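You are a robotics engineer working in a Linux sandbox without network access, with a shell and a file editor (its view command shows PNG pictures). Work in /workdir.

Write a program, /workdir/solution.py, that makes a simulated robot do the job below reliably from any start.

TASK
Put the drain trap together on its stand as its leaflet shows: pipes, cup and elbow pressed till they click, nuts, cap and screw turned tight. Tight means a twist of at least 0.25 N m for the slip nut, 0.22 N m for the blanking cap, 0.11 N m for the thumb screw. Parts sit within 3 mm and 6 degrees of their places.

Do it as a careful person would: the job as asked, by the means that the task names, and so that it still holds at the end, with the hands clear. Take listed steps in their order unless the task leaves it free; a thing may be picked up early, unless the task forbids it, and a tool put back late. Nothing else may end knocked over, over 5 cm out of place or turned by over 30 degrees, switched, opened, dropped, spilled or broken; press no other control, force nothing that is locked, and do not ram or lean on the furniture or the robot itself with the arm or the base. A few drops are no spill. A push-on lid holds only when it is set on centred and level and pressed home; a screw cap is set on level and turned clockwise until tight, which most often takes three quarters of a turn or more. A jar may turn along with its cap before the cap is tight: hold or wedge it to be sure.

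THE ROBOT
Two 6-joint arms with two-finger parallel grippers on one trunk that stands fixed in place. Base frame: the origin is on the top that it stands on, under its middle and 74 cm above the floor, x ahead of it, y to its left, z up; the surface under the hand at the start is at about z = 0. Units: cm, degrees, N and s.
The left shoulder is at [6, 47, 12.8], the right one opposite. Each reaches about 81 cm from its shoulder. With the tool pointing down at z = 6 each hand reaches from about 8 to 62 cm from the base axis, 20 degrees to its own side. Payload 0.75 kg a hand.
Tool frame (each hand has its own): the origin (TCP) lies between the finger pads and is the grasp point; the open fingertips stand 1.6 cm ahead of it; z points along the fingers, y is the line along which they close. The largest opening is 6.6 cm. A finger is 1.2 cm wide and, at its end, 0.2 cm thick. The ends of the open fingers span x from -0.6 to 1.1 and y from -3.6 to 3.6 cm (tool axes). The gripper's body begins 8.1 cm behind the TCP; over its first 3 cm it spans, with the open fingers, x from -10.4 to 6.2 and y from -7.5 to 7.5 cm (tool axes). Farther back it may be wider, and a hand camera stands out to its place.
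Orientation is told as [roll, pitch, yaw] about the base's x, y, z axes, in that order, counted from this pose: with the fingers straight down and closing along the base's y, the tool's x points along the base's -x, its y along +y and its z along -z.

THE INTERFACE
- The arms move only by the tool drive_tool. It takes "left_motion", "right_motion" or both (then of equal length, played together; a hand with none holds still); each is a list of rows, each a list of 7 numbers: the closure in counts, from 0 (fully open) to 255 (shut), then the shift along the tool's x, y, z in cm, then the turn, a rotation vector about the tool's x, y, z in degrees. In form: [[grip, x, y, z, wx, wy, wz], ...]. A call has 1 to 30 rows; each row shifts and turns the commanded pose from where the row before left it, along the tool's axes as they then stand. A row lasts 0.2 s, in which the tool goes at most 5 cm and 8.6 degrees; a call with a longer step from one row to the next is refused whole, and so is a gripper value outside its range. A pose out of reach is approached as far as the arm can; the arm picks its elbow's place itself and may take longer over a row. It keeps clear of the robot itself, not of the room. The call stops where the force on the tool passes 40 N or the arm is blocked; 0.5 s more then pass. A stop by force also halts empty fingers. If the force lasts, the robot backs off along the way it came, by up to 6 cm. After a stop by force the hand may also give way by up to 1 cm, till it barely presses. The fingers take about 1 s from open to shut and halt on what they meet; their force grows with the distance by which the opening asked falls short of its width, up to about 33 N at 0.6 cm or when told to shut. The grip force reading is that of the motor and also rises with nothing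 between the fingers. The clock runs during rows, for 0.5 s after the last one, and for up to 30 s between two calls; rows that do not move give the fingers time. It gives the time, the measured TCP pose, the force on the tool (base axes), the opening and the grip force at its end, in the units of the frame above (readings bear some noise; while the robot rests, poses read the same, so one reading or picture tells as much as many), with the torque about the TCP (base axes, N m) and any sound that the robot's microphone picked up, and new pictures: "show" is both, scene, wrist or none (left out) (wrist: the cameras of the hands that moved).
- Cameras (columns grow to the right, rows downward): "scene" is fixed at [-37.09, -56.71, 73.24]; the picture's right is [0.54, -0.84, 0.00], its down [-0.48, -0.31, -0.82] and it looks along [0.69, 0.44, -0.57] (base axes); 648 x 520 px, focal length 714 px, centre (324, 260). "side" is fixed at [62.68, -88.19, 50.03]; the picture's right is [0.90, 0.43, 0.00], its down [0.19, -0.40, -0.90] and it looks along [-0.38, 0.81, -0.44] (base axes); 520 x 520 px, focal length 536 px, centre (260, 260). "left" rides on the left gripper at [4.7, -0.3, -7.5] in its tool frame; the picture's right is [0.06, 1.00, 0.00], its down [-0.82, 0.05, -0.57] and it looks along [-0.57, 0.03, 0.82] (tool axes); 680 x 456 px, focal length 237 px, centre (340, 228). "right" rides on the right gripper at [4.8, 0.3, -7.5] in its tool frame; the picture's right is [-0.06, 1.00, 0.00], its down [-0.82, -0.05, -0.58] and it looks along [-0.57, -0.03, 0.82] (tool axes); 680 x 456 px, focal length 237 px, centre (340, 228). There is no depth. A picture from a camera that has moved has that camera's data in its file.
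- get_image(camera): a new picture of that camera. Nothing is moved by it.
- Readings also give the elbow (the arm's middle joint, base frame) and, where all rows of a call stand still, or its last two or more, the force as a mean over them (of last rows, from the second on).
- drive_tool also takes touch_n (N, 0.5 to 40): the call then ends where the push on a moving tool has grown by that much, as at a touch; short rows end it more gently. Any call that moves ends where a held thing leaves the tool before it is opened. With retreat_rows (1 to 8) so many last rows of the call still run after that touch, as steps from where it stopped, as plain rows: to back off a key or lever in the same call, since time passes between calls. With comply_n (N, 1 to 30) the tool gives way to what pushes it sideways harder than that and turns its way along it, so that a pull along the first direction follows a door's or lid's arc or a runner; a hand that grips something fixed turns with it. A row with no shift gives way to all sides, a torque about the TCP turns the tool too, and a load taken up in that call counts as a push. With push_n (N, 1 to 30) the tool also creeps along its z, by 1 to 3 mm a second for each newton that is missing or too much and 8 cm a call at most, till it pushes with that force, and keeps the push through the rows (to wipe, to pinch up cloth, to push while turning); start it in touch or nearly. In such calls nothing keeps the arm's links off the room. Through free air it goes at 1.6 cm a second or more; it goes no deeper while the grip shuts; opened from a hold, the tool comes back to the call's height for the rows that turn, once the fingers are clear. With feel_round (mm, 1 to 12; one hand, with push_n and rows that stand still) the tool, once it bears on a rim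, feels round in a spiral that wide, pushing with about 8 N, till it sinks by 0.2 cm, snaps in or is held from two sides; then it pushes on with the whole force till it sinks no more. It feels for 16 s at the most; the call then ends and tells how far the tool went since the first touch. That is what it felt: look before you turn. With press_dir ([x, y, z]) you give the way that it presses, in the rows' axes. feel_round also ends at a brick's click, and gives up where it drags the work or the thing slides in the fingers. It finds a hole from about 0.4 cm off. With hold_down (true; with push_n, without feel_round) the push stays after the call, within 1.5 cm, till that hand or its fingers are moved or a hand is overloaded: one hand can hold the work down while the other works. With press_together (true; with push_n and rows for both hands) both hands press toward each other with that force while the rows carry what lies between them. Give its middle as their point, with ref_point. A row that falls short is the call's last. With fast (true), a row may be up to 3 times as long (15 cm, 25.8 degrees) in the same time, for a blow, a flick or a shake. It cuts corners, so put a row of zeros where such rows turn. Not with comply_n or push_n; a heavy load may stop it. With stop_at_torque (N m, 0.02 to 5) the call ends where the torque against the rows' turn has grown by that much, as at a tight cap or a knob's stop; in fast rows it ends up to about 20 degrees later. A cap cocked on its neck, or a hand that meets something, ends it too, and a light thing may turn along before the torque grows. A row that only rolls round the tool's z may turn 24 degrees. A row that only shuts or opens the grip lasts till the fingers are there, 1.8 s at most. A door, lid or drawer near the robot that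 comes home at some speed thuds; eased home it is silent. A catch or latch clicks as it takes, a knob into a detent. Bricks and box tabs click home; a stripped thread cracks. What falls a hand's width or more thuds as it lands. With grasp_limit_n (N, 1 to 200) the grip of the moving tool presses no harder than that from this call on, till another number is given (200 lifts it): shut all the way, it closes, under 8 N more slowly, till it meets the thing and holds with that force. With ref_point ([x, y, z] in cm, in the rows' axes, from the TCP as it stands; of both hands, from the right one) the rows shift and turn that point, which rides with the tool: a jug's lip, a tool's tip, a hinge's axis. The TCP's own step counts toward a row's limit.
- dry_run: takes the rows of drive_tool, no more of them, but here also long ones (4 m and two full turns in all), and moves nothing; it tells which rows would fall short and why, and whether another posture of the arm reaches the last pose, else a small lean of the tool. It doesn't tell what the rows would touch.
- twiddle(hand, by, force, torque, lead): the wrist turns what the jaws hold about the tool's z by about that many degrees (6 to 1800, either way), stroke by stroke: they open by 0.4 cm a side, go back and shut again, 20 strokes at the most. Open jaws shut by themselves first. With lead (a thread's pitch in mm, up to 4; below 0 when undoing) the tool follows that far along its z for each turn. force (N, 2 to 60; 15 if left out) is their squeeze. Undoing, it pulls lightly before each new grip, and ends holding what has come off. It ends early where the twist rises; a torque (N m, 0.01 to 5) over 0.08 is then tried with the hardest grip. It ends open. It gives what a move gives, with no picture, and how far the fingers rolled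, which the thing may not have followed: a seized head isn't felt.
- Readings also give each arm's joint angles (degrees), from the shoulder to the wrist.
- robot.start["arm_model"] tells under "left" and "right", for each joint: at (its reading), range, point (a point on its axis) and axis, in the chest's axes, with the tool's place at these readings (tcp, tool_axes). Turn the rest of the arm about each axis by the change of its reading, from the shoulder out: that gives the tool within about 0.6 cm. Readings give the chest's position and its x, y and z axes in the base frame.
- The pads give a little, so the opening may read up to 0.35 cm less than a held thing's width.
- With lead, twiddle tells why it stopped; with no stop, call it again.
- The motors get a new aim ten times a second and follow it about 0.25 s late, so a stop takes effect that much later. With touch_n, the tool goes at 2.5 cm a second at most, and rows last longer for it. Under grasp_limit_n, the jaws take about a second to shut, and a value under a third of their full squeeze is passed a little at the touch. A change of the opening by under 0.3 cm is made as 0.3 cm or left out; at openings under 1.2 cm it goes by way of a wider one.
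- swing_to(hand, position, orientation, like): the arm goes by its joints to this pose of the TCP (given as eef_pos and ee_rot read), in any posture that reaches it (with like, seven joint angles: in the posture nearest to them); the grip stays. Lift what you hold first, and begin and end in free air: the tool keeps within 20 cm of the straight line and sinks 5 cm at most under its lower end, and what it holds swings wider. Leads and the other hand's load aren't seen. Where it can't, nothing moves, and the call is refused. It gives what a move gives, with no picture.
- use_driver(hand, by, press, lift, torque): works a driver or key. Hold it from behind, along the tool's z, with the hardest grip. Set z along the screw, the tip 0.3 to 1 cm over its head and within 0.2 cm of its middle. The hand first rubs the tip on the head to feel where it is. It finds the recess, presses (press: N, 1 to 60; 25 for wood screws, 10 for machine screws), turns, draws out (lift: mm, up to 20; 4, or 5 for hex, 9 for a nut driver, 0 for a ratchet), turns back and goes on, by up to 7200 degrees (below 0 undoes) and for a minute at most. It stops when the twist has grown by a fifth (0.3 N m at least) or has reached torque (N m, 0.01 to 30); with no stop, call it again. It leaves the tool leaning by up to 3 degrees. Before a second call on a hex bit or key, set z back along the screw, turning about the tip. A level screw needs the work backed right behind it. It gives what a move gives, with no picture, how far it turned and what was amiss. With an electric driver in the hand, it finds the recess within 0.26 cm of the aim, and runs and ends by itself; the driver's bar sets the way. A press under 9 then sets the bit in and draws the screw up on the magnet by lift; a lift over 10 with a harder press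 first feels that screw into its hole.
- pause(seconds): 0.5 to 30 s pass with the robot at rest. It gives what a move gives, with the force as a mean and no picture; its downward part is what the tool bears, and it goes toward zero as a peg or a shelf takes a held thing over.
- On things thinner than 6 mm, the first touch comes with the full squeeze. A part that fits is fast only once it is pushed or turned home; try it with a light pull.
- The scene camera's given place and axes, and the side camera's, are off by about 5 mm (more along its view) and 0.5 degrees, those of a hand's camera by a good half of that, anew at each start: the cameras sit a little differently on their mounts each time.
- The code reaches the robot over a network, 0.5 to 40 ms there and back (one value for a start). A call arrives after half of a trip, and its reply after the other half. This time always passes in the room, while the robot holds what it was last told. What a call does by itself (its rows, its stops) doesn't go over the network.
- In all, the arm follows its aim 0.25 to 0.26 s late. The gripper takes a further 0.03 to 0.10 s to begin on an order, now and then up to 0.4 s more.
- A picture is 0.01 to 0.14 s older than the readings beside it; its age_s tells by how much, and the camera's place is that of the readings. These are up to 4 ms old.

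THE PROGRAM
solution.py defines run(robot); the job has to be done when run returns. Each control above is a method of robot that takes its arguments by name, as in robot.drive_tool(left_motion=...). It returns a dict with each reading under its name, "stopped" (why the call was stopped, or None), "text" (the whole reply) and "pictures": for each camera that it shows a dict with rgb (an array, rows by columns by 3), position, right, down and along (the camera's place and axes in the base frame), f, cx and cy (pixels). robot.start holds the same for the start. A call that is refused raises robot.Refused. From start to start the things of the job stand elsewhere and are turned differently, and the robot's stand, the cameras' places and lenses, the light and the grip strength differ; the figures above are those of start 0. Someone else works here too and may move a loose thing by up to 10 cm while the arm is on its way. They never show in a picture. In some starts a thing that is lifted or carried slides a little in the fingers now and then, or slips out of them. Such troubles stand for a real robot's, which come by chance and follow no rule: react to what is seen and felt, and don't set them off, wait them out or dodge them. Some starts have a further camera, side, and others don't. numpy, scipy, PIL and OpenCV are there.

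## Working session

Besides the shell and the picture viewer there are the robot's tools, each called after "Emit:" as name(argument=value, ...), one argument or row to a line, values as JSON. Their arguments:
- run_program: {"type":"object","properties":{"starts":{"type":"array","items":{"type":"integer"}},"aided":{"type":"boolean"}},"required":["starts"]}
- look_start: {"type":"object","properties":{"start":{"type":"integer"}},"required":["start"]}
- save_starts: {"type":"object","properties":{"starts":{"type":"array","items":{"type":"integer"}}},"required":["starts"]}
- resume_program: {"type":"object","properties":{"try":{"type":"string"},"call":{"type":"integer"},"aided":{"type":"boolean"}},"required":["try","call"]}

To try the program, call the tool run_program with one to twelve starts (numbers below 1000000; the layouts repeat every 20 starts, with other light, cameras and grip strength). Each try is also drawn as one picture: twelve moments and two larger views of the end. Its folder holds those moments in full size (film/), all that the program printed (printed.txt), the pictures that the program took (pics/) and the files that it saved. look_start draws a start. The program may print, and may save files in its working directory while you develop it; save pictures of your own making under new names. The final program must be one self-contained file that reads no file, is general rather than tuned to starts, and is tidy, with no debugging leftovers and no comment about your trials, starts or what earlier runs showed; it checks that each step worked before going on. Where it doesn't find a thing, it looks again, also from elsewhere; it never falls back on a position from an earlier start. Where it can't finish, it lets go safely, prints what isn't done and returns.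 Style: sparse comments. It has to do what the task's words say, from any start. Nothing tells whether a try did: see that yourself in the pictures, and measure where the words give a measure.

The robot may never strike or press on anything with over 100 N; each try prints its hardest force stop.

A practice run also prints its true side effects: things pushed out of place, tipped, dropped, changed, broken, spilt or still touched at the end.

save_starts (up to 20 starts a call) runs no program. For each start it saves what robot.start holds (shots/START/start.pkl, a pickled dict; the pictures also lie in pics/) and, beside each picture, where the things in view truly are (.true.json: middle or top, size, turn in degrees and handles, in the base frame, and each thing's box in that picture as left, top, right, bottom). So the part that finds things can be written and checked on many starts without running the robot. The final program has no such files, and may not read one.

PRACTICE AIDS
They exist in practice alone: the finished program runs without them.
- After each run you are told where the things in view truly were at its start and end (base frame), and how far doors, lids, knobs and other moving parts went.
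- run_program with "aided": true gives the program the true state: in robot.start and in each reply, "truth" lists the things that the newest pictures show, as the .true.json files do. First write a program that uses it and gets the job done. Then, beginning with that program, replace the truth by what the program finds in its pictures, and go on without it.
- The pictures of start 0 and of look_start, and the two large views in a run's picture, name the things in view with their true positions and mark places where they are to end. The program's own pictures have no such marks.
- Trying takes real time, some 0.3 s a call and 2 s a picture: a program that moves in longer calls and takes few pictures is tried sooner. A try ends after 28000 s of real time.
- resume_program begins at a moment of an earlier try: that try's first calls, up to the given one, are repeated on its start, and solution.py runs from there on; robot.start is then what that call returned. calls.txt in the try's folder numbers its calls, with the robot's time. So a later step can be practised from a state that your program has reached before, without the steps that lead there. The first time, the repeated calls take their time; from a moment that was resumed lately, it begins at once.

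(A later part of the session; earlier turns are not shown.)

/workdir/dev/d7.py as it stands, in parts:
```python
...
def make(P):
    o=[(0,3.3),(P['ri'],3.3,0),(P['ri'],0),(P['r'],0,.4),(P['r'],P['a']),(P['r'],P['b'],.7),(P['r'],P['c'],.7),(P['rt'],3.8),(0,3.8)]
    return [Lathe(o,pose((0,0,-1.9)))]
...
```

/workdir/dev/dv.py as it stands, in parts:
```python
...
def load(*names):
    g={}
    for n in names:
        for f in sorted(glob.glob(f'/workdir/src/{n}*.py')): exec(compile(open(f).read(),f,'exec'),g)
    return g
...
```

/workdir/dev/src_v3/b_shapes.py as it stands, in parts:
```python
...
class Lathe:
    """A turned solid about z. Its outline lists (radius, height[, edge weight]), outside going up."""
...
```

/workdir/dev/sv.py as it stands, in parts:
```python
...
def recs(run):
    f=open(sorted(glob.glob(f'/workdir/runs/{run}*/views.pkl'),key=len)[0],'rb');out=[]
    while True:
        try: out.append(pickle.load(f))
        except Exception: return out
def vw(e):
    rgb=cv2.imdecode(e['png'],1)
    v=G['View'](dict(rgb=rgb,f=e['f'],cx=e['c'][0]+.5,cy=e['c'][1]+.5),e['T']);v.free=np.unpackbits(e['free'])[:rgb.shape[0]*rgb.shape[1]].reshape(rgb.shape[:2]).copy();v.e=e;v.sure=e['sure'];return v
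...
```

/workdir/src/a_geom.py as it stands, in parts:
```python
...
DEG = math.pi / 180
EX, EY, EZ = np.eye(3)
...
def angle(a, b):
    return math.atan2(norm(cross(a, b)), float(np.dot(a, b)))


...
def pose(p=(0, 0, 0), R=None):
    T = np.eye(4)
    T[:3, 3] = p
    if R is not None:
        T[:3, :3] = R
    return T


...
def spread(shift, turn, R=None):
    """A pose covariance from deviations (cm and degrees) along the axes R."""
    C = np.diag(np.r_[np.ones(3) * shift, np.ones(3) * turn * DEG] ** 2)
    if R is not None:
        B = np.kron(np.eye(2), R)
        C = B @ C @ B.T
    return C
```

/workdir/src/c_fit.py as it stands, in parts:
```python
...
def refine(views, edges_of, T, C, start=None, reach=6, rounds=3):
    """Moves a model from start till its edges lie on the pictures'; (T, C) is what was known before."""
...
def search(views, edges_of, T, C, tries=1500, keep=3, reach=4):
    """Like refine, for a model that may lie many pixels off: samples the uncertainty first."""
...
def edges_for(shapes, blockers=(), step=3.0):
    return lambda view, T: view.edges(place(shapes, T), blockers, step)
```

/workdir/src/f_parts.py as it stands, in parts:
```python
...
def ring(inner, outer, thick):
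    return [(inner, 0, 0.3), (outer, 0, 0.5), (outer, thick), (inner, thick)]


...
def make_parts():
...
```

```bash
cd /workdir; cat dev/sv.py dev/p1.py dev/mock2.py; python3 - <<'E'
import json,glob
seen={}
for f in glob.glob('/workdir/shots/*/pics/*.true.json'):
    j=json.load(open(f))
    for t in (j if isinstance(j,list) else j['things']):
        if t['name'] in('thumb screw','strainer dome','waste flange','waste gasket','waste cup'): seen.setdefault(t['name'],t)
for t in seen.values(): print(t)
E
```

```text
"""sv.py RUN sel [scale] [crop]: show logged views. sel = comma list of call numbers or a word"""
import sys;sys.path.insert(0,'/workdir/dev')
from dv import *
G=load('a','b','c','d','e','f')
def recs(run):
    f=open(sorted(glob.glob(f'/workdir/runs/{run}*/views.pkl'),key=len)[0],'rb');out=[]
    while True:
        try: out.append(pickle.load(f))
        except Exception: return out
def vw(e):
    rgb=cv2.imdecode(e['png'],1)
    v=G['View'](dict(rgb=rgb,f=e['f'],cx=e['c'][0]+.5,cy=e['c'][1]+.5),e['T']);v.free=np.unpackbits(e['free'])[:rgb.shape[0]*rgb.shape[1]].reshape(rgb.shape[:2]).copy();v.e=e;v.sure=e['sure'];return v
if __name__=='__main__':
    run,sel=sys.argv[1:3];scale=float(sys.argv[3]) if len(sys.argv)>3 else .7;half=int(sys.argv[4]) if len(sys.argv)>4 else 0
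    over=len(sys.argv)<=5
    R=recs(run);R=[e for e in R if (str(e['n']) in sel.split(',') or any(s in ' '.join(e['words']) for s in sel.split(',') if not s.isdigit()))]
    parts=G['make_parts']();ims=[]
    for e in R:
        v=vw(e);sets=[];p=next((p for p in parts if p.name in e['words']),None)
        blk=G['SCREENS']
        sets=[v.edges(G['LANDMARKS'],blk,9.)[0]] if over else []
        crop=None
        if p is not None and e['fit'] is not None:
            if over: sets.append(v.edges(p.solids(e['fit']),(),6.)[0])
            if half: u=v.project(e['fit'][:3,3])[0];crop=(u[0]-half,u[1]-half,u[0]+half,u[1]+half)
        elif half: u=v.project(G['INLET']+[0,0,3])[0];crop=(u[0]-half,u[1]-half,u[0]+half,u[1]+half)
        ims.append(draw(v,sets,scale,crop))
    cols=max(1,int(1500//ims[0].shape[1]))
    sheet(ims,'/workdir/v/s.png',cols,['%d %s %.2f %.2f'%(e['n'],' '.join(e['words'])[:22],e['sure'],e['score']) for e in R])
"""offline planner check on surveyed poses: pick -> (hand over | relay) -> seat for every part"""
import sys;sys.path.insert(0,'/workdir/dev')
from sv import *
G=load(*'abcdefghijklm');globals().update(G)
from multiprocessing import Pool
short=lambda n:n.split()[1 if n[-4:]!='pipe' else 0][:4]
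class R0:
    def __init__(s,st): s.start=st
def one(s):
    job=Job(R0(pickle.load(open(f'/workdir/shots/{s}/start.pkl','rb'))));tr,c=truth_of(s);base=pose(-c);t0=time.time()
    feet=[rod(a.shoulder*[1,1,0],a.shoulder*[1,1,.2],11) for a in job.arms]
    job.fixed=job.fixed+place([rod((0,0,0),(0,0,12),7),rod((0,0,6),(-22,0,60),4)]+feet,base)
    for a in job.arms: a.state[6:9]=a.shoulder-c
    tr=sorted([t for t in tr if 'tilt' in t],key=lambda t:-t['centre'][1])
    for p in job.parts:
        t=next((t for t in tr if t['name']==p.name),None)
        if t is None: p.T=pose((20,50,1));continue
        tr=[x for x in tr if x is not t];best=None
        for az in np.arange(0,360,15):
            for roll in((-90,90) if len(p.spins)==1 else (0,)):
                R=turns(2,az*DEG)@turns(1,t['tilt']*DEG)@turns(2,roll*DEG);T=pose(t['centre']-R@[.73*(len(p.spins)==1),0,0],R)
                e=abs(resting(p,R,T[:2,3])-T[2,3])+.001*abs(wrap((az-t['yaw']-90)*DEG))
                if best is None or e<best[0]: best=e,T
        p.T=best[1]
    if os.path.exists(f'/tmp/poses{s}.pkl'):
        for p,T in zip(job.parts,pickle.load(open(f'/tmp/poses{s}.pkl','rb'))): p.T=T
    if os.environ.get('V'): G['note']=lambda *w:log.append(str(np.round(w[1:],1)))
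    def goto(arm,T): arm.q=arm.inverse(T)-arm.state[:6]
    def travel(arm,T,but=(),more=()):
        goal=arm.inverse(T)
        if arm.room(goal)<-3*DEG: raise Trouble('out of reach')
        job.route(arm,goal,job.obstacles(arm,but)+list(more));goto(arm,T)
    job.travel=travel;log=[]
    def grab(arm,part,G,w,o):
        arm.grip=counts(o);arm.gap=o;travel(arm,arm.leaned(part.T@G@pose((0,0,-5.5))));goto(arm,part.T@G);arm.gap=w-.1;arm.grip=255;arm.hold(part,inv(G));log.append(arm.name[0])
    job.grab=grab;job.check_hold=lambda *a:None;job.watch=lambda arm,part,d:Fit(part.T)
    for a in job.arms: a.glide=lambda T,*x,a=a,**k:goto(a,T);a.fingers=lambda g,a=a:setattr(a,'gap',g)
    ld=job.lay_down
    def lay(*a): log.append('~');ld(*a)
    job.lay_down=lay;out='%d:'%s
    for p in job.parts:
        log.clear()
        try:
            if os.environ.get('V') and short(p.name) not in os.environ['V']: p.T=p.seat.copy();p.placed=True;continue
            job.choose_twin(p);arm,seat=job.fetch(p);job.park(job.other(arm));travel(arm,arm.leaned(shifted(seat,(p.lift+.8)*EZ)@inv(p.in_hand)))
            out+=' %s %s%.0f'%(short(p.name),''.join(log),angle(arm.tool[:3,2],-EZ)/DEG)
            for a in job.arms: a.held=None
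            p.T=p.seat.copy();p.placed=True
            if p.torque: F,w,d=p.holds[0];r=job.from_above(p,F@pose((0,0,d),DOWN),min(w+1.3,OPEN),True);out+='/%s%d'%(r[0].name[0],r[2])
            goto(arm,arm.leaned(arm.tool@pose((0,0,-3))));job.park(arm)
            if p.top: r=job.from_above(p,pose((0,0,p.top[0]-p.half+2),DOWN),p.top[1]+.3,False)
        except Trouble as t: out+=' %s %s !!%s!!'%(short(p.name),''.join(log),t)
        for a in job.arms: a.held=None
        p.T=p.seat.copy();p.placed=True
    return out+' %.0fs'%(time.time()-t0)
if __name__=='__main__':
    for o in Pool(2).imap(one,list(map(int,sys.argv[1:]))): print(o)
"""crash test of the whole job: blind kinematic robot, fits always agree. mock2.py START [fail rate]"""
import sys,os,runpy,pickle,numpy as np
from mock import Mock
s=int(sys.argv[1]);rate=float(sys.argv[2]) if len(sys.argv)>2 else 0;os.environ['START']=str(s);os.makedirs('/tmp/mock',exist_ok=True);os.chdir('/tmp/mock')
g={};exec(compile(open('/workdir/solution.py').read(),'/workdir/solution.py','exec'),g);rng=np.random.default_rng(s)
g['FRICTION']*=1e-3;g['SAG']*=0
class M(Mock):
    def drive_tool(m,**k):
        r=Mock.drive_tool(m,**k);job=g['JOB'][0]
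        for a in job.arms:
            if a.name+'_motion' in k:
                if a.grip==255: m.gap[a.name]=r[a.name+'_finger_gap']=W[0]-.1
                if 'push_n' in k and rng.random()<.5: r['text']='heard: snap'+' pop'*(rng.random()<rate)
                if 'stop_at_torque' in k and rng.random()<.5: r['stopped']='torque'
                if a.held and rng.random()<rate*.05: r['text']='the held thing left the tool'
            r[a.name+'_torque']=[0,0,.5]
        return r
W=[0];grab=g['Handler'].grab
def gr(self,arm,part,G,width,o): W[0]=width;grab(self,arm,part,G,width,o)
g['Handler'].grab=gr
fit=lambda views,e,T,C,*a,**k:(e(views[0],T),g['Fit'](T,C,.6 if rng.random()>rate*.1 else .1,100))[1]
real=g['search'];find=g['Cell'].find_stand
def fs(self): find(self);g['search']=g['refine']=fit;g['evidence']=lambda *a:10;g['guesses']=lambda p,v,xy:[p.T]
g['Cell'].find_stand=fs
def survey(self):
    for a in self.arms: a.wood=(1,0,0)
    for p,T in zip(self.parts,pickle.load(open(f'/tmp/poses{s}.pkl','rb'))):
        if not p.placed: p.T=T
g['Finder'].survey=survey
st=g['Fitter'].stroke
def stroke(self,arm,part,sweep):
    t=st(self,arm,part,sweep)
    if t: part.in_hand=g['inv'](arm.tool)@part.seat
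    return t
g['Fitter'].stroke=stroke
m=M(s);g['run'](m);print('calls',m.n)
{'name': 'waste gasket', 'centre': [28.8, 14.5, 2.0], 'size': [5.6, 5.6, 0.4], 'yaw': -90.0, 'tilt': 0, 'foot_top_z': [1.8, 2.2], 'box': [231, 278, 253, 300]}
{'name': 'waste flange', 'centre': [52.2, -1.9, 1.2], 'size': [5.6, 5.6, 1.6], 'yaw': 18.0, 'tilt': 14, 'foot_top_z': [-0.4, 2.7], 'box': [250, 186, 270, 202]}
{'name': 'strainer dome', 'centre': [49.1, 5.2, 2.8], 'size': [2.9, 2.9, 3.8], 'yaw': -95.0, 'tilt': 0, 'foot_top_z': [0.9, 4.7], 'box': [237, 204, 247, 219]}
{'name': 'waste cup', 'centre': [35.1, 34.8, 2.1], 'size': [5.2, 5.2, 4.2], 'yaw': 153.0, 'tilt': 0, 'foot_top_z': [0.0, 4.3], 'box': [151, 288, 170, 309]}
{'name': 'thumb screw', 'centre': [54.0, -13.0, 0.9], 'size': [1.8, 1.8, 4.1], 'yaw': 103.0, 'tilt': 90, 'foot_top_z': [0.0, 1.8], 'box': [287, 170, 300, 180]}
```

```bash
cd /workdir; cp -r src dev/src_v4; python3 - <<'E'
import re,glob,collections,numpy as np
S=collections.defaultdict(list);H=collections.defaultdict(list);U=collections.defaultdict(list)
for f in sorted(glob.glob('runs/033_*/log.txt')):
    L=open(f).read().split('\n')
    for i,l in enumerate(L):
        m=re.match(r'#\d+ hold \w+ (.*?) sure ([\d.]+) score ([\d.]+) n(\d+)',l)
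        if m:
            H[m[1]].append(float(m[3]))
            if 'host' in L[i+1] or ' down ' in L[i+1]: U[m[1]].append(float(m[2]))
        if re.match(r'#\d+ (sits|seal)',l):
            m=re.match(r'#\d+ watch \w+ (.*?) sure ([\d.]+) score ([\d.]+) n(\d+)',L[i-1])
            t=re.search(r'\[(.*?)\] tilt (\d+)',L[i+1])
            if m: S[m[1]].append('%s/n%s/e%.0f%s'%(m[3],m[4],float(l.split()[-1 if 'sits' in l else -2]),'' if 'TROUBLE' not in L[i+1] else '!'))
for k in S: print(k,' '.join(S[k]))
for k in H: print(k,'hold',np.percentile(H[k],[0,10,50,90]).round(2),'sure',np.percentile(U[k] or [0],[0,10,50]).round(2))
E
```

```text
branch washer 0.64/n89/e9 0.48/n95/e7 0.58/n87/e8 0.55/n94/e8 0.66/n78/e9 0.62/n86/e9
long pipe 0.55/n178/e9 0.49/n188/e10 0.44/n184/e10 0.49/n174/e7 0.53/n194/e12 0.45/n167/e10! 0.47/n183/e10
short pipe 0.46/n171/e8 0.10/n192/e-11 0.60/n169/e10 0.49/n171/e12 0.47/n172/e8 0.55/n170/e11
blanking cap 0.66/n115/e6 0.12/n79/e-7! 0.49/n116/e4 0.57/n79/e0 0.61/n133/e8 0.46/n117/e4
pipe seal 0.59/n62/e-1! 0.61/n62/e-0! 0.74/n42/e5 0.49/n74/e8 0.51/n69/e6 0.53/n67/e6 0.51/n74/e9 0.56/n74/e8 0.77/n55/e8 0.55/n73/e8
slip nut 0.76/n72/e7 0.59/n119/e9 0.45/n99/e3 0.56/n114/e7 0.62/n71/e4 0.67/n117/e9 0.67/n53/e4 0.64/n108/e9
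waste cup 0.32/n250/e-10 0.43/n226/e10 0.37/n183/e-3 0.42/n279/e12
outlet elbow 0.52/n210/e9 0.00/n0/e0 0.61/n85/e10 0.67/n93/e9
waste gasket 0.59/n132/e7 0.59/n126/e6 0.19/n118/e-16
waste flange 0.55/n157/e9 0.45/n176/e7
thumb screw 0.25/n49/e-8 0.41/n51/e-7
branch washer hold [0.44 0.47 0.51 0.62] sure [0.56 0.58 0.6 ]
long pipe hold [0.15 0.22 0.48 0.58] sure [0.51 0.53 0.57]
short pipe hold [0.06 0.36 0.52 0.63] sure [0.28 0.28 0.44]
blanking cap hold [0.19 0.4  0.55 0.6 ] sure [0.34 0.35 0.38]
pipe seal hold [0.48 0.51 0.59 0.67] sure [0.41 0.46 0.56]
slip nut hold [0.43 0.48 0.58 0.62] sure [0.45 0.46 0.55]
waste cup hold [0.07 0.32 0.38 0.49] sure [0.5  0.51 0.56]
outlet elbow hold [0.26 0.48 0.59 0.66] sure [0.48 0.49 0.54]
waste gasket hold [0.33 0.38 0.47 0.65] sure [0.18 0.2  0.45]
waste flange hold [0.39 0.4  0.46 0.51] sure [0.46 0.47 0.5 ]
thumb screw hold [0.33 0.41 0.5  0.6 ] sure [0.44 0.46 0.52]
```

```bash
cd /workdir; grep -h -B1 "sits" runs/033_start{7,4}/log.txt | grep "watch.*\(cup\|gasket\|flange\)" | cut -c1-80; grep -h "hold.*\(cup\|flange\)" runs/033_start7/log.txt | cut -c1-70 | tr '\n' ';'
```

```text
#726 watch left waste cup sure 0.52 score 0.42 n279 [-0.04  0.05  0.21] [-0.8 -0
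#872 watch left waste gasket sure 0.19 score 0.19 n118 [ 0.38 -0.13  0.2 ] [ 1.7
#904 watch right waste flange sure 0.49 score 0.45 n176 [0.05 0.07 0.03] [ 0.3  
#657 watch left waste cup sure 0.49 score 0.32 n250 [-0.04  0.02  0.09] [-0.5 -0
#709 hold left waste cup sure 0.86 score 0.43 n249 [-0.02  0.01 -0.13];#711 hold left waste cup sure 0.58 score 0.43 n251 [ 0.   -0.01  0.02];#714 hold left waste cup sure 0.61 score 0.38 n251 [ 0.01 -0.01 -0.  ];#722 hold left waste cup sure 0.57 score 0.39 n245 [ 0.01  0.05 -0.1 ];#886 hold right waste flange sure 0.32 score 0.50 n218 [-0.04 -0.   -0;#889 hold right waste flange sure 0.46 score 0.44 n220 [-0.03  0.01  0;#894 hold right waste flange sure 0.49 score 0.44 n219 [-0.01 -0.01 -0;#900 hold right waste flange sure 0.47 score 0.39 n181 [0.03 0.01 0.07;
```

```bash
cd /workdir/dev; python3 sv.py 033_start7 709,714,726,886,894,904 2.6 90
```

```text
(no output)
```

View /workdir/v/s.png

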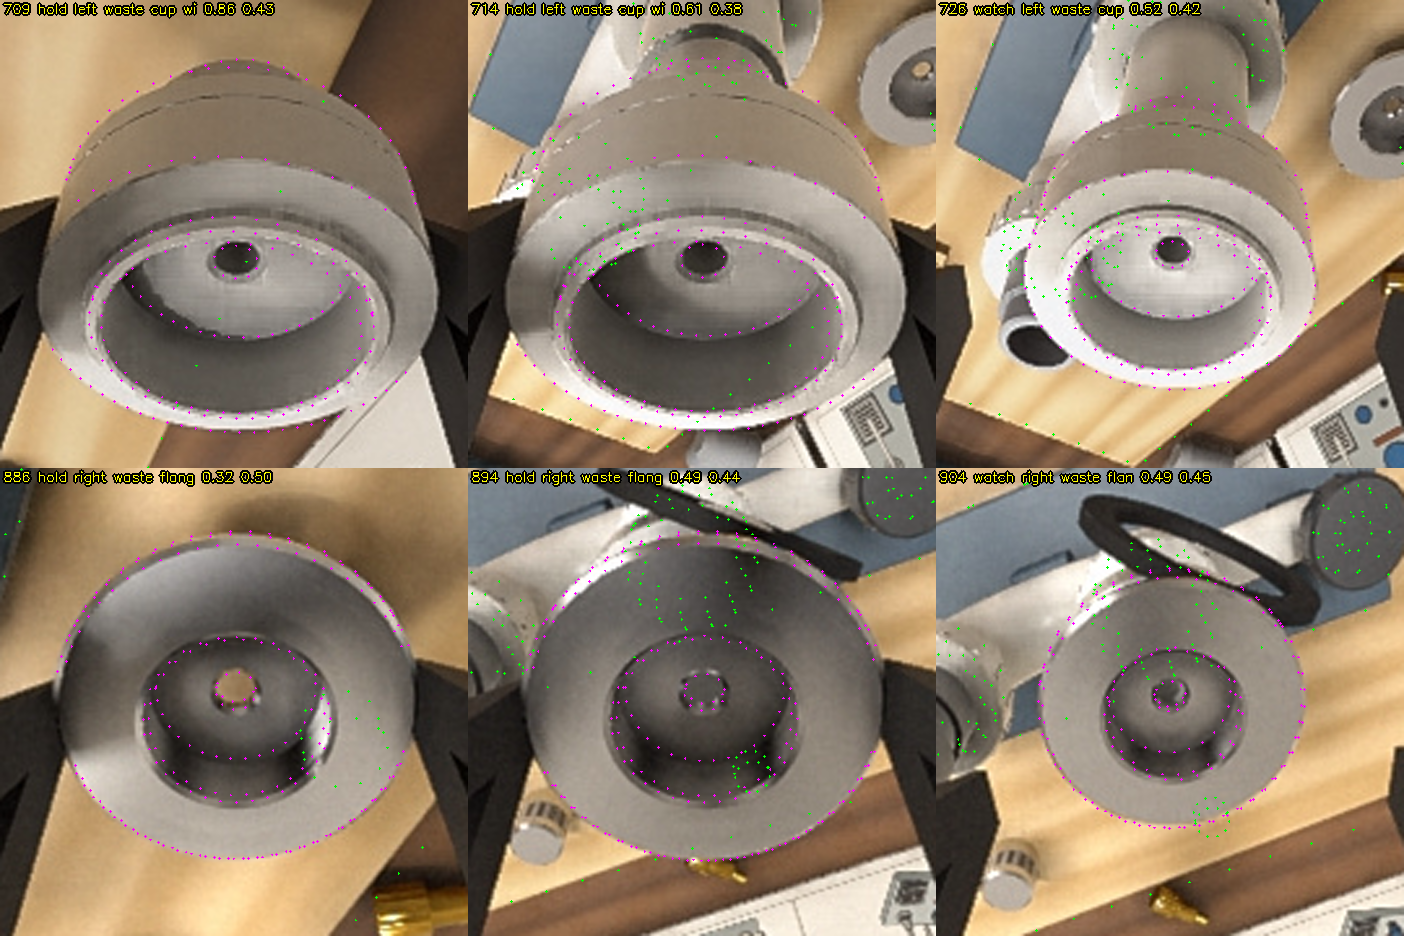

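```bash
cd /workdir; python3 - <<'E'
import re,glob,collections,numpy as np
S=collections.defaultdict(list)
for f in sorted(glob.glob('runs/03[23]_*/log.txt')):
    for l in open(f):
        m=re.match(r'#\d+ TRUE (held|put|tight) (.*?) \[(.*?)\] tilt (\d+) .* believed \[(.*?)\]',l)
        if m:
            t,b=np.array(m[3].split(),float),np.array(m[5].split(),float)
            if abs(t-b)[2]<.7: S[m[2],m[1]].append(b[2]-t[2])
for k in sorted(S): print(k,np.round(np.median(S[k]),2),np.round(S[k],1)[:12])
E
cat dev/dv.py | head -40
```

```text
('blanking cap', 'held') 0.05 [-0.4 -0.1  0.2  0.   0.1  0.2 -0.   0.   0.  -0.1]
('blanking cap', 'put') 0.02 [ 0.1  0.   0.   0.1 -0.1]
('blanking cap', 'tight') 0.0 [0.  0.  0.1 0.  0. ]
('branch washer', 'held') -0.06 [-0.2 -0.2 -0.2  0.   0.1  0.1]
('branch washer', 'put') 0.01 [ 0.   0.2  0.  -0.  -0.1 -0. ]
('long pipe', 'held') -0.01 [ 0.   0.   0.1 -0.1  0.1 -0.1 -0.2 -0.1]
('long pipe', 'put') -0.14 [-0.3 -0.1 -0.1 -0.1 -0.  -0.2]
('outlet elbow', 'held') 0.24 [-0.3  0.3  0.2  0.6]
('outlet elbow', 'put') 0.04 [ 0.   0.1 -0.1  0.1]
('pipe seal', 'held') -0.06 [-0.2 -0.1 -0.2  0.2 -0.2 -0.  -0.  -0.1 -0.1 -0. ]
('pipe seal', 'put') 0.08 [0.  0.2 0.  0.2 0.  0.1 0.  0.2]
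('short pipe', 'held') -0.08 [-0.2 -0.3 -0.1 -0.   0.   0.1 -0.1 -0.1]
('short pipe', 'put') -0.2 [-0.2 -0.4 -0.1 -0.2 -0.2]
('slip nut', 'held') 0.05 [-0.   0.1 -0.   0.   0.1  0.1  0.   0.1]
('slip nut', 'put') 0.11 [0.1 0.2 0.1 0.  0.1 0.1 0.  0.1]
('slip nut', 'tight') 0.03 [-0.1 -0.   0.   0.2  0.1  0.2  0.   0. ]
('thumb screw', 'held') -0.02 [ 0.  -0.1]
('waste cup', 'held') 0.12 [ 0.1  0.2 -0.   0.2]
('waste cup', 'put') 0.12 [0.2 0.1 0.2 0.1]
('waste flange', 'held') 0.01 [ 0.1 -0.1]
('waste flange', 'put') -0.05 [-0.1 -0. ]
('waste gasket', 'held') 0.04 [ 0.   0.1 -0.7]
('waste gasket', 'put') 0.18 [0.3 0.1]
import pickle,json,glob,sys,time
import numpy as np,cv2
from scipy.spatial.transform import Rotation as Rot
np.set_printoptions(precision=3,suppress=True,linewidth=170)
def load(*names):
    g={}
    for n in names:
        for f in sorted(glob.glob(f'/workdir/src/{n}*.py')): exec(compile(open(f).read(),f,'exec'),g)
    return g
def tool_read(r,h):
    T=np.eye(4);T[:3,:3]=Rot.from_euler('xyz',r[h+'_ee_rot'],degrees=True).as_matrix()@np.diag([-1.,1,-1]);T[:3,3]=r[h+'_eef_pos'];return T
def draw(view,sets,scale=2,crop=None,gamma=1):
    im=view.rgb
    if gamma!=1: im=(255*(im/255.)**gamma).astype(np.uint8)
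    x0,y0,x1,y1=crop or (0,0,im.shape[1],im.shape[0])
    x0,y0,x1,y1=map(int,(x0,y0,x1,y1))
    im=cv2.copyMakeBorder(im,400,400,400,400,cv2.BORDER_CONSTANT)[y0+400:y1+400,x0+400:x1+400]
    im=cv2.resize(im,None,fx=scale,fy=scale,interpolation=cv2.INTER_CUBIC)
    cols=[(0,255,0),(255,0,255),(255,0,0),(0,255,255),(255,255,0)]
    for i,X in enumerate(sets):
        if len(X)==0: continue
        uv=(view.project(X)[0]+0.5-[x0,y0])*scale-0.5
        for u,v in uv:
            if abs(u)<1e4 and abs(v)<1e4: cv2.circle(im,(int(round(u*8)),int(round(v*8))),7,cols[i%5],-1,cv2.LINE_8,3)
    return im
def sheet(ims,out,cols=3,labels=None):
    h=max(i.shape[0] for i in ims);w=max(i.shape[1] for i in ims)
    W=np.zeros((h*((len(ims)+cols-1)//cols),w*min(cols,len(ims)),3),np.uint8)
    for k,im in enumerate(ims):
        y,x=(k//cols)*h,(k%cols)*w;W[y:y+im.shape[0],x:x+im.shape[1]]=im
        if labels:
            cv2.putText(W,str(labels[k]),(x+3,y+13),0,0.45,(0,0,0),3);cv2.putText(W,str(labels[k]),(x+3,y+13),0,0.45,(255,255,0),1)
    cv2.imwrite(out,W[...,::-1])
def mount_of(g,r,h):
    M=g['inv'](tool_read(r,h))@g['View'](r['pictures'][h]).T
    v=g['View'](r['pictures'][h],M);v.gap=r[h+'_finger_gap']
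    f=g['search']([v],g['finger_edges'],np.eye(4),g['spread'](0.25,0.25))
    return g['inv'](f.T)@M
def hough(views,Ts,rs,zs,n=48):
    """mean edge evidence for circles (r,z) about the z axis of Ts"""
```

```bash
cd /workdir/dev; cat > cal2.py <<'E'
"""cal2.py PART: coordinate search on a part's outline over logged views"""
import sys;sys.path.insert(0,'/workdir/dev')
from sv import *
globals().update(G)
M={'waste cup':(dict(a=1.8,R=2.6,z1=2.06,z2=4.0,l0=1.95,l1=1.88,b=1.72,w=2.7,h=0.33),'R',lambda a,R,z1,z2,l0,l1,b,w,h:[(h,1.3,0),(1.38,1.3,0),(1.38,0),(a,0),(a,z1,0.3),(R,z1),(R,z2),(l0,z2,0.3),(l1,4.24,0.5),(b,4.24),(b,w,0.5),(h,w)]),
'waste flange':(dict(h=.36,a=1.62,z1=1.3,R=2.8,z2=1.5,t=2.72,c=1.5,z3=1.5,w=1.42,f=.3),'R',lambda h,a,z1,R,z2,t,c,z3,w,f:[(h,0,0.3),(a,0),(a,z1,0.3),(R,z1,0.5),(R,z2),(t,1.6,0.5),(c,1.6),(w,z3,0.3),(w,f,0.3),(h,f)]),
'waste gasket':(dict(i=1.9,R=2.8,t=.4),'R',lambda i,R,t:ring(i,R,t)),
'thumb screw':(dict(a=.28,z1=1.05,b=.56,z2=2.6,R=.87,H=4.1),'H',lambda a,z1,b,z2,R,H:[(0,0),(a,0),(a,z1,0.3),(b,z1),(b,z2,0.3),(R,z2),(R,H),(0,H)]),
'strainer dome':(dict(i=1.14,R=1.45,z1=1.38,z2=3.15,z3=3.58,t=1.26,H=3.8),'R',lambda i,R,z1,z2,z3,t,H:[(0,3.3),(i,3.3,0),(i,0),(R,0,0.4),(R,z1),(R,z2,0.4),(R,z3),(t,H),(0,H)])}
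name=sys.argv[1];p,fixed,make=M[name];part=next(q for q in make_parts() if q.name==name)
for a in sys.argv[2:]: k,v=a.split('=');p[k]=float(v)
V=[]
for run in sorted(glob.glob('/workdir/runs/03[3-9]_*'))+sorted(glob.glob('/workdir/runs/0[23][0-2]_*')):
    if os.path.exists(run+'/views.pkl'):
        for e in recs(os.path.basename(run)):
            if name in e['words'] and e['words'][0] in('hold','watch') and e['score']>.3 and 'png' in e: V.append((run[-10:],e))
V=V[::max(1,len(V)//22)];print(len(V),'views');vs=[vw(e) for _,e in V];Ts=[e['fit'] for _,e in V]
def value(p,keep=False):
    sh=[Lathe(make(**p),pose((0,0,-part.half)))];fits=[refine([v],edges_for(sh),T,spread(.3,3),reach=2,rounds=2) for v,T in zip(vs,Ts)]
    if keep: Ts[:]=[f.T for f in fits]
    return np.mean([f.score for f in fits])
print('was',np.mean([e['score'] for _,e in V]).round(3));value(p,True);best=value(p,True)
for step in(.12,.06,.03):
    for k in p:
        if k==fixed: continue
        for s in(1,-1):
            while True:
                q=dict(p);q[k]=round(q[k]+s*step,3);v=value(q)
                if v<=best+.0004: break
                p=q;best=value(p,True)
    print(round(best,3),p)
for (r,e),T in zip(V,Ts):
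    if e['words'][0]=='watch' and e['sure']>.42: print(r,e['n'],'z %.2f was %.2f tilt %.0f'%(T[2,3],e['fit'][2,3],angle(T[:3,2],EZ)/DEG),end='; ')
E
(python3 cal2.py "waste cup" > /tmp/c1.txt 2>&1 &  python3 cal2.py "waste flange" > /tmp/c2.txt 2>&1; wait; python3 cal2.py "waste gasket" > /tmp/c3.txt 2>&1 & python3 cal2.py "thumb screw" > /tmp/c4.txt 2>&1; wait); tail -n 7 /tmp/c[1-4].txt
```

```text
==> /tmp/c1.txt <==
37 views
was 0.439
0.47 {'a': 1.8, 'R': 2.6, 'z1': 2.18, 'z2': 4.0, 'l0': 1.83, 'l1': 2.0, 'b': 1.72, 'w': 2.7, 'h': 0.33}
0.539 {'a': 1.68, 'R': 2.6, 'z1': 2.24, 'z2': 4.0, 'l0': 1.89, 'l1': 1.94, 'b': 1.78, 'w': 2.7, 'h': 0.33}
0.542 {'a': 1.68, 'R': 2.6, 'z1': 2.24, 'z2': 4.03, 'l0': 1.89, 'l1': 1.94, 'b': 1.78, 'w': 2.73, 'h': 0.33}
033_start4 629 z 3.38 was 3.13 tilt 0; 033_start4 631 z 3.24 was 3.06 tilt 1; 033_start4 657 z 18.21 was 18.16 tilt 0; 033_start5 794 z 11.33 was 11.07 tilt 21; 033_start5 796 z 11.28 was 11.09 tilt 21; 033_start5 823 z 18.20 was 18.18 tilt 0; 033_start6 939 z 15.04 was 14.99 tilt 97; 033_start6 942 z 15.13 was 15.00 tilt 99; 033_start6 974 z 18.42 was 18.37 tilt 3; 033_start6 989 z 18.31 was 18.16 tilt 1; 033_start7 702 z 3.42 was 3.17 tilt 1; 033_start7 704 z 3.33 was 3.13 tilt 0; 033_start7 726 z 18.46 was 18.28 tilt 1; 033_start7 744 z 18.31 was 18.11 tilt 1; 
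==> /tmp/c2.txt <==
23 views
was 0.496
0.579 {'h': 0.36, 'a': 1.38, 'z1': 1.54, 'R': 2.8, 'z2': 1.38, 't': 2.72, 'c': 1.5, 'z3': 1.5, 'w': 1.42, 'f': 0.18}
0.586 {'h': 0.36, 'a': 1.38, 'z1': 1.54, 'R': 2.8, 'z2': 1.44, 't': 2.78, 'c': 1.5, 'z3': 1.44, 'w': 1.42, 'f': 0.18}
0.624 {'h': 0.36, 'a': 1.38, 'z1': 1.54, 'R': 2.8, 'z2': 1.59, 't': 2.81, 'c': 1.5, 'z3': 1.44, 'w': 1.42, 'f': 0.18}
033_start5 923 z 1.61 was 1.38 tilt 24; 033_start5 925 z 1.61 was 1.37 tilt 25; 033_start5 934 z 1.50 was 1.29 tilt 22; 033_start5 936 z 1.56 was 1.32 tilt 21; 033_start5 962 z 20.22 was 19.91 tilt 4; 033_start7 904 z 20.22 was 19.88 tilt 7; 030_start7 651 z 1.94 was 1.69 tilt 3; 030_start7 653 z 1.90 was 1.66 tilt 1; 030_start7 676 z 20.22 was 19.91 tilt 7; 
==> /tmp/c3.txt <==
30 views
was 0.578
0.655 {'i': 2.02, 'R': 2.8, 't': 0.64}
0.656 {'i': 2.02, 'R': 2.8, 't': 0.7}
0.656 {'i': 2.02, 'R': 2.8, 't': 0.7}
033_start4 793 z 2.12 was 2.13 tilt 25; 033_start4 795 z 1.96 was 2.08 tilt 9; 033_start5 888 z 2.03 was 2.09 tilt 9; 033_start5 917 z 20.42 was 20.68 tilt 2; 033_start6 1052 z 2.28 was 2.10 tilt 6; 033_start6 1054 z 2.11 was 2.10 tilt 2; 033_start6 1075 z 20.13 was 20.27 tilt 4; 033_start7 845 z 2.29 was 2.35 tilt 4; 033_start7 847 z 2.16 was 2.32 tilt 2; 030_start7 621 z 2.28 was 2.13 tilt 9; 030_start7 623 z 2.05 was 2.03 tilt 5; 030_start7 648 z 20.41 was 20.67 tilt 4; 
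==> /tmp/c4.txt <==
26 views
was 0.463
0.481 {'a': 0.28, 'z1': 1.17, 'b': 0.56, 'z2': 2.6, 'R': 0.87, 'H': 4.1}
0.5 {'a': 0.28, 'z1': 1.17, 'b': 0.62, 'z2': 2.54, 'R': 0.87, 'H': 4.1}
0.509 {'a': 0.28, 'z1': 1.11, 'b': 0.62, 'z2': 2.54, 'R': 0.9, 'H': 4.1}
033_start5 969 z 0.41 was 0.75 tilt 80; 033_start5 985 z 1.45 was 1.74 tilt 88; 033_start5 991 z 1.32 was 1.68 tilt 87; 033_start5 1005 z 12.94 was 12.96 tilt 106; 033_start5 1019 z 12.47 was 12.49 tilt 96; 033_start7 933 z 11.63 was 11.60 tilt 83; 033_start7 981 z 20.17 was 20.41 tilt 6; 033_start7 1015 z 19.31 was 20.10 tilt 7; 031_start7 695 z 7.30 was 7.47 tilt 109; 
```

```bash
cd /workdir/dev; python3 - <<'E'
s=open('cal2.py').read()
s=s.replace("return np.mean([f.score for f in fits])","N.extend([f.count for f in fits] if not N else []);return np.mean([(f.score-.3)*f.count/n+.3 for f,n in zip(fits,N)])").replace("def value(","N=[]\ndef value(").replace("if k==fixed:","if k in fixed.split()+os.environ.get('FIX','').split():").replace("for step in(.12,.06,.03)","for step in(.06,.03,.015)")
open('cal2.py','w').write(s)
E
(python3 cal2.py "waste cup" R=2.68 a=1.73 z1=2.2 l0=1.96 l1=1.96 b=1.82 > /tmp/c1.txt 2>&1 &  FIX="a z1" python3 cal2.py "waste flange" R=2.9 t=2.85 c=1.55 w=1.47 f=.2 > /tmp/c2.txt 2>&1; wait; FIX=t python3 cal2.py "waste gasket" R=2.88 i=2.0 > /tmp/c3.txt 2>&1 & python3 cal2.py "thumb screw" > /tmp/c4.txt 2>&1; wait); tail -qn 2 /tmp/c[1-4].txt | sed 's/033_start//g'
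```

```text
0.553 {'a': 1.79, 'R': 2.68, 'z1': 2.17, 'z2': 4.0, 'l0': 1.96, 'l1': 2.005, 'b': 1.82, 'w': 2.7, 'h': 0.345}
4 629 z 3.07 was 3.13 tilt 0; 4 631 z 3.01 was 3.06 tilt 1; 4 657 z 18.14 was 18.16 tilt 1; 5 794 z 11.03 was 11.07 tilt 21; 5 796 z 11.05 was 11.09 tilt 21; 5 823 z 18.18 was 18.18 tilt 0; 6 939 z 15.09 was 14.99 tilt 97; 6 942 z 15.14 was 15.00 tilt 99; 6 974 z 18.35 was 18.37 tilt 3; 6 989 z 18.06 was 18.16 tilt 1; 7 702 z 3.13 was 3.17 tilt 1; 7 704 z 3.11 was 3.13 tilt 0; 7 726 z 18.24 was 18.28 tilt 1; 7 744 z 18.06 was 18.11 tilt 1; 0.635 {'h': 0.45, 'a': 1.62, 'z1': 1.3, 'R': 2.9, 'z2': 1.59, 't': 2.895, 'c': 1.55, 'z3': 1.62, 'w': 1.545, 'f': 0.44}
5 923 z 1.19 was 1.38 tilt 24; 5 925 z 1.27 was 1.37 tilt 24; 5 934 z 1.02 was 1.29 tilt 22; 5 936 z 1.19 was 1.32 tilt 22; 5 962 z 19.78 was 19.91 tilt 4; 7 904 z 19.79 was 19.88 tilt 7; 030_start7 651 z 1.50 was 1.69 tilt 2; 030_start7 653 z 1.55 was 1.66 tilt 1; 030_start7 676 z 19.73 was 19.91 tilt 6; 0.656 {'i': 2.075, 'R': 2.88, 't': 0.4}
4 793 z 1.83 was 2.13 tilt 7; 4 795 z 1.92 was 2.08 tilt 5; 5 888 z 1.80 was 2.09 tilt 5; 5 917 z 20.56 was 20.68 tilt 5; 6 1052 z 2.16 was 2.10 tilt 3; 6 1054 z 2.09 was 2.10 tilt 1; 6 1075 z 20.08 was 20.27 tilt 2; 7 845 z 2.16 was 2.35 tilt 2; 7 847 z 2.11 was 2.32 tilt 1; 030_start7 621 z 2.05 was 2.13 tilt 7; 030_start7 623 z 1.97 was 2.03 tilt 6; 030_start7 648 z 20.33 was 20.67 tilt 4; 0.504 {'a': 0.28, 'z1': 1.08, 'b': 0.605, 'z2': 2.48, 'R': 0.84, 'H': 4.1}
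5 969 z 0.43 was 0.75 tilt 80; 5 985 z 1.67 was 1.74 tilt 89; 5 991 z 1.61 was 1.68 tilt 89; 5 1005 z 13.01 was 12.96 tilt 106; 5 1019 z 12.37 was 12.49 tilt 96; 7 933 z 11.61 was 11.60 tilt 83; 7 981 z 20.46 was 20.41 tilt 6; 7 1015 z 19.60 was 20.10 tilt 6; 031_start7 695 z 7.28 was 7.47 tilt 111; 
```

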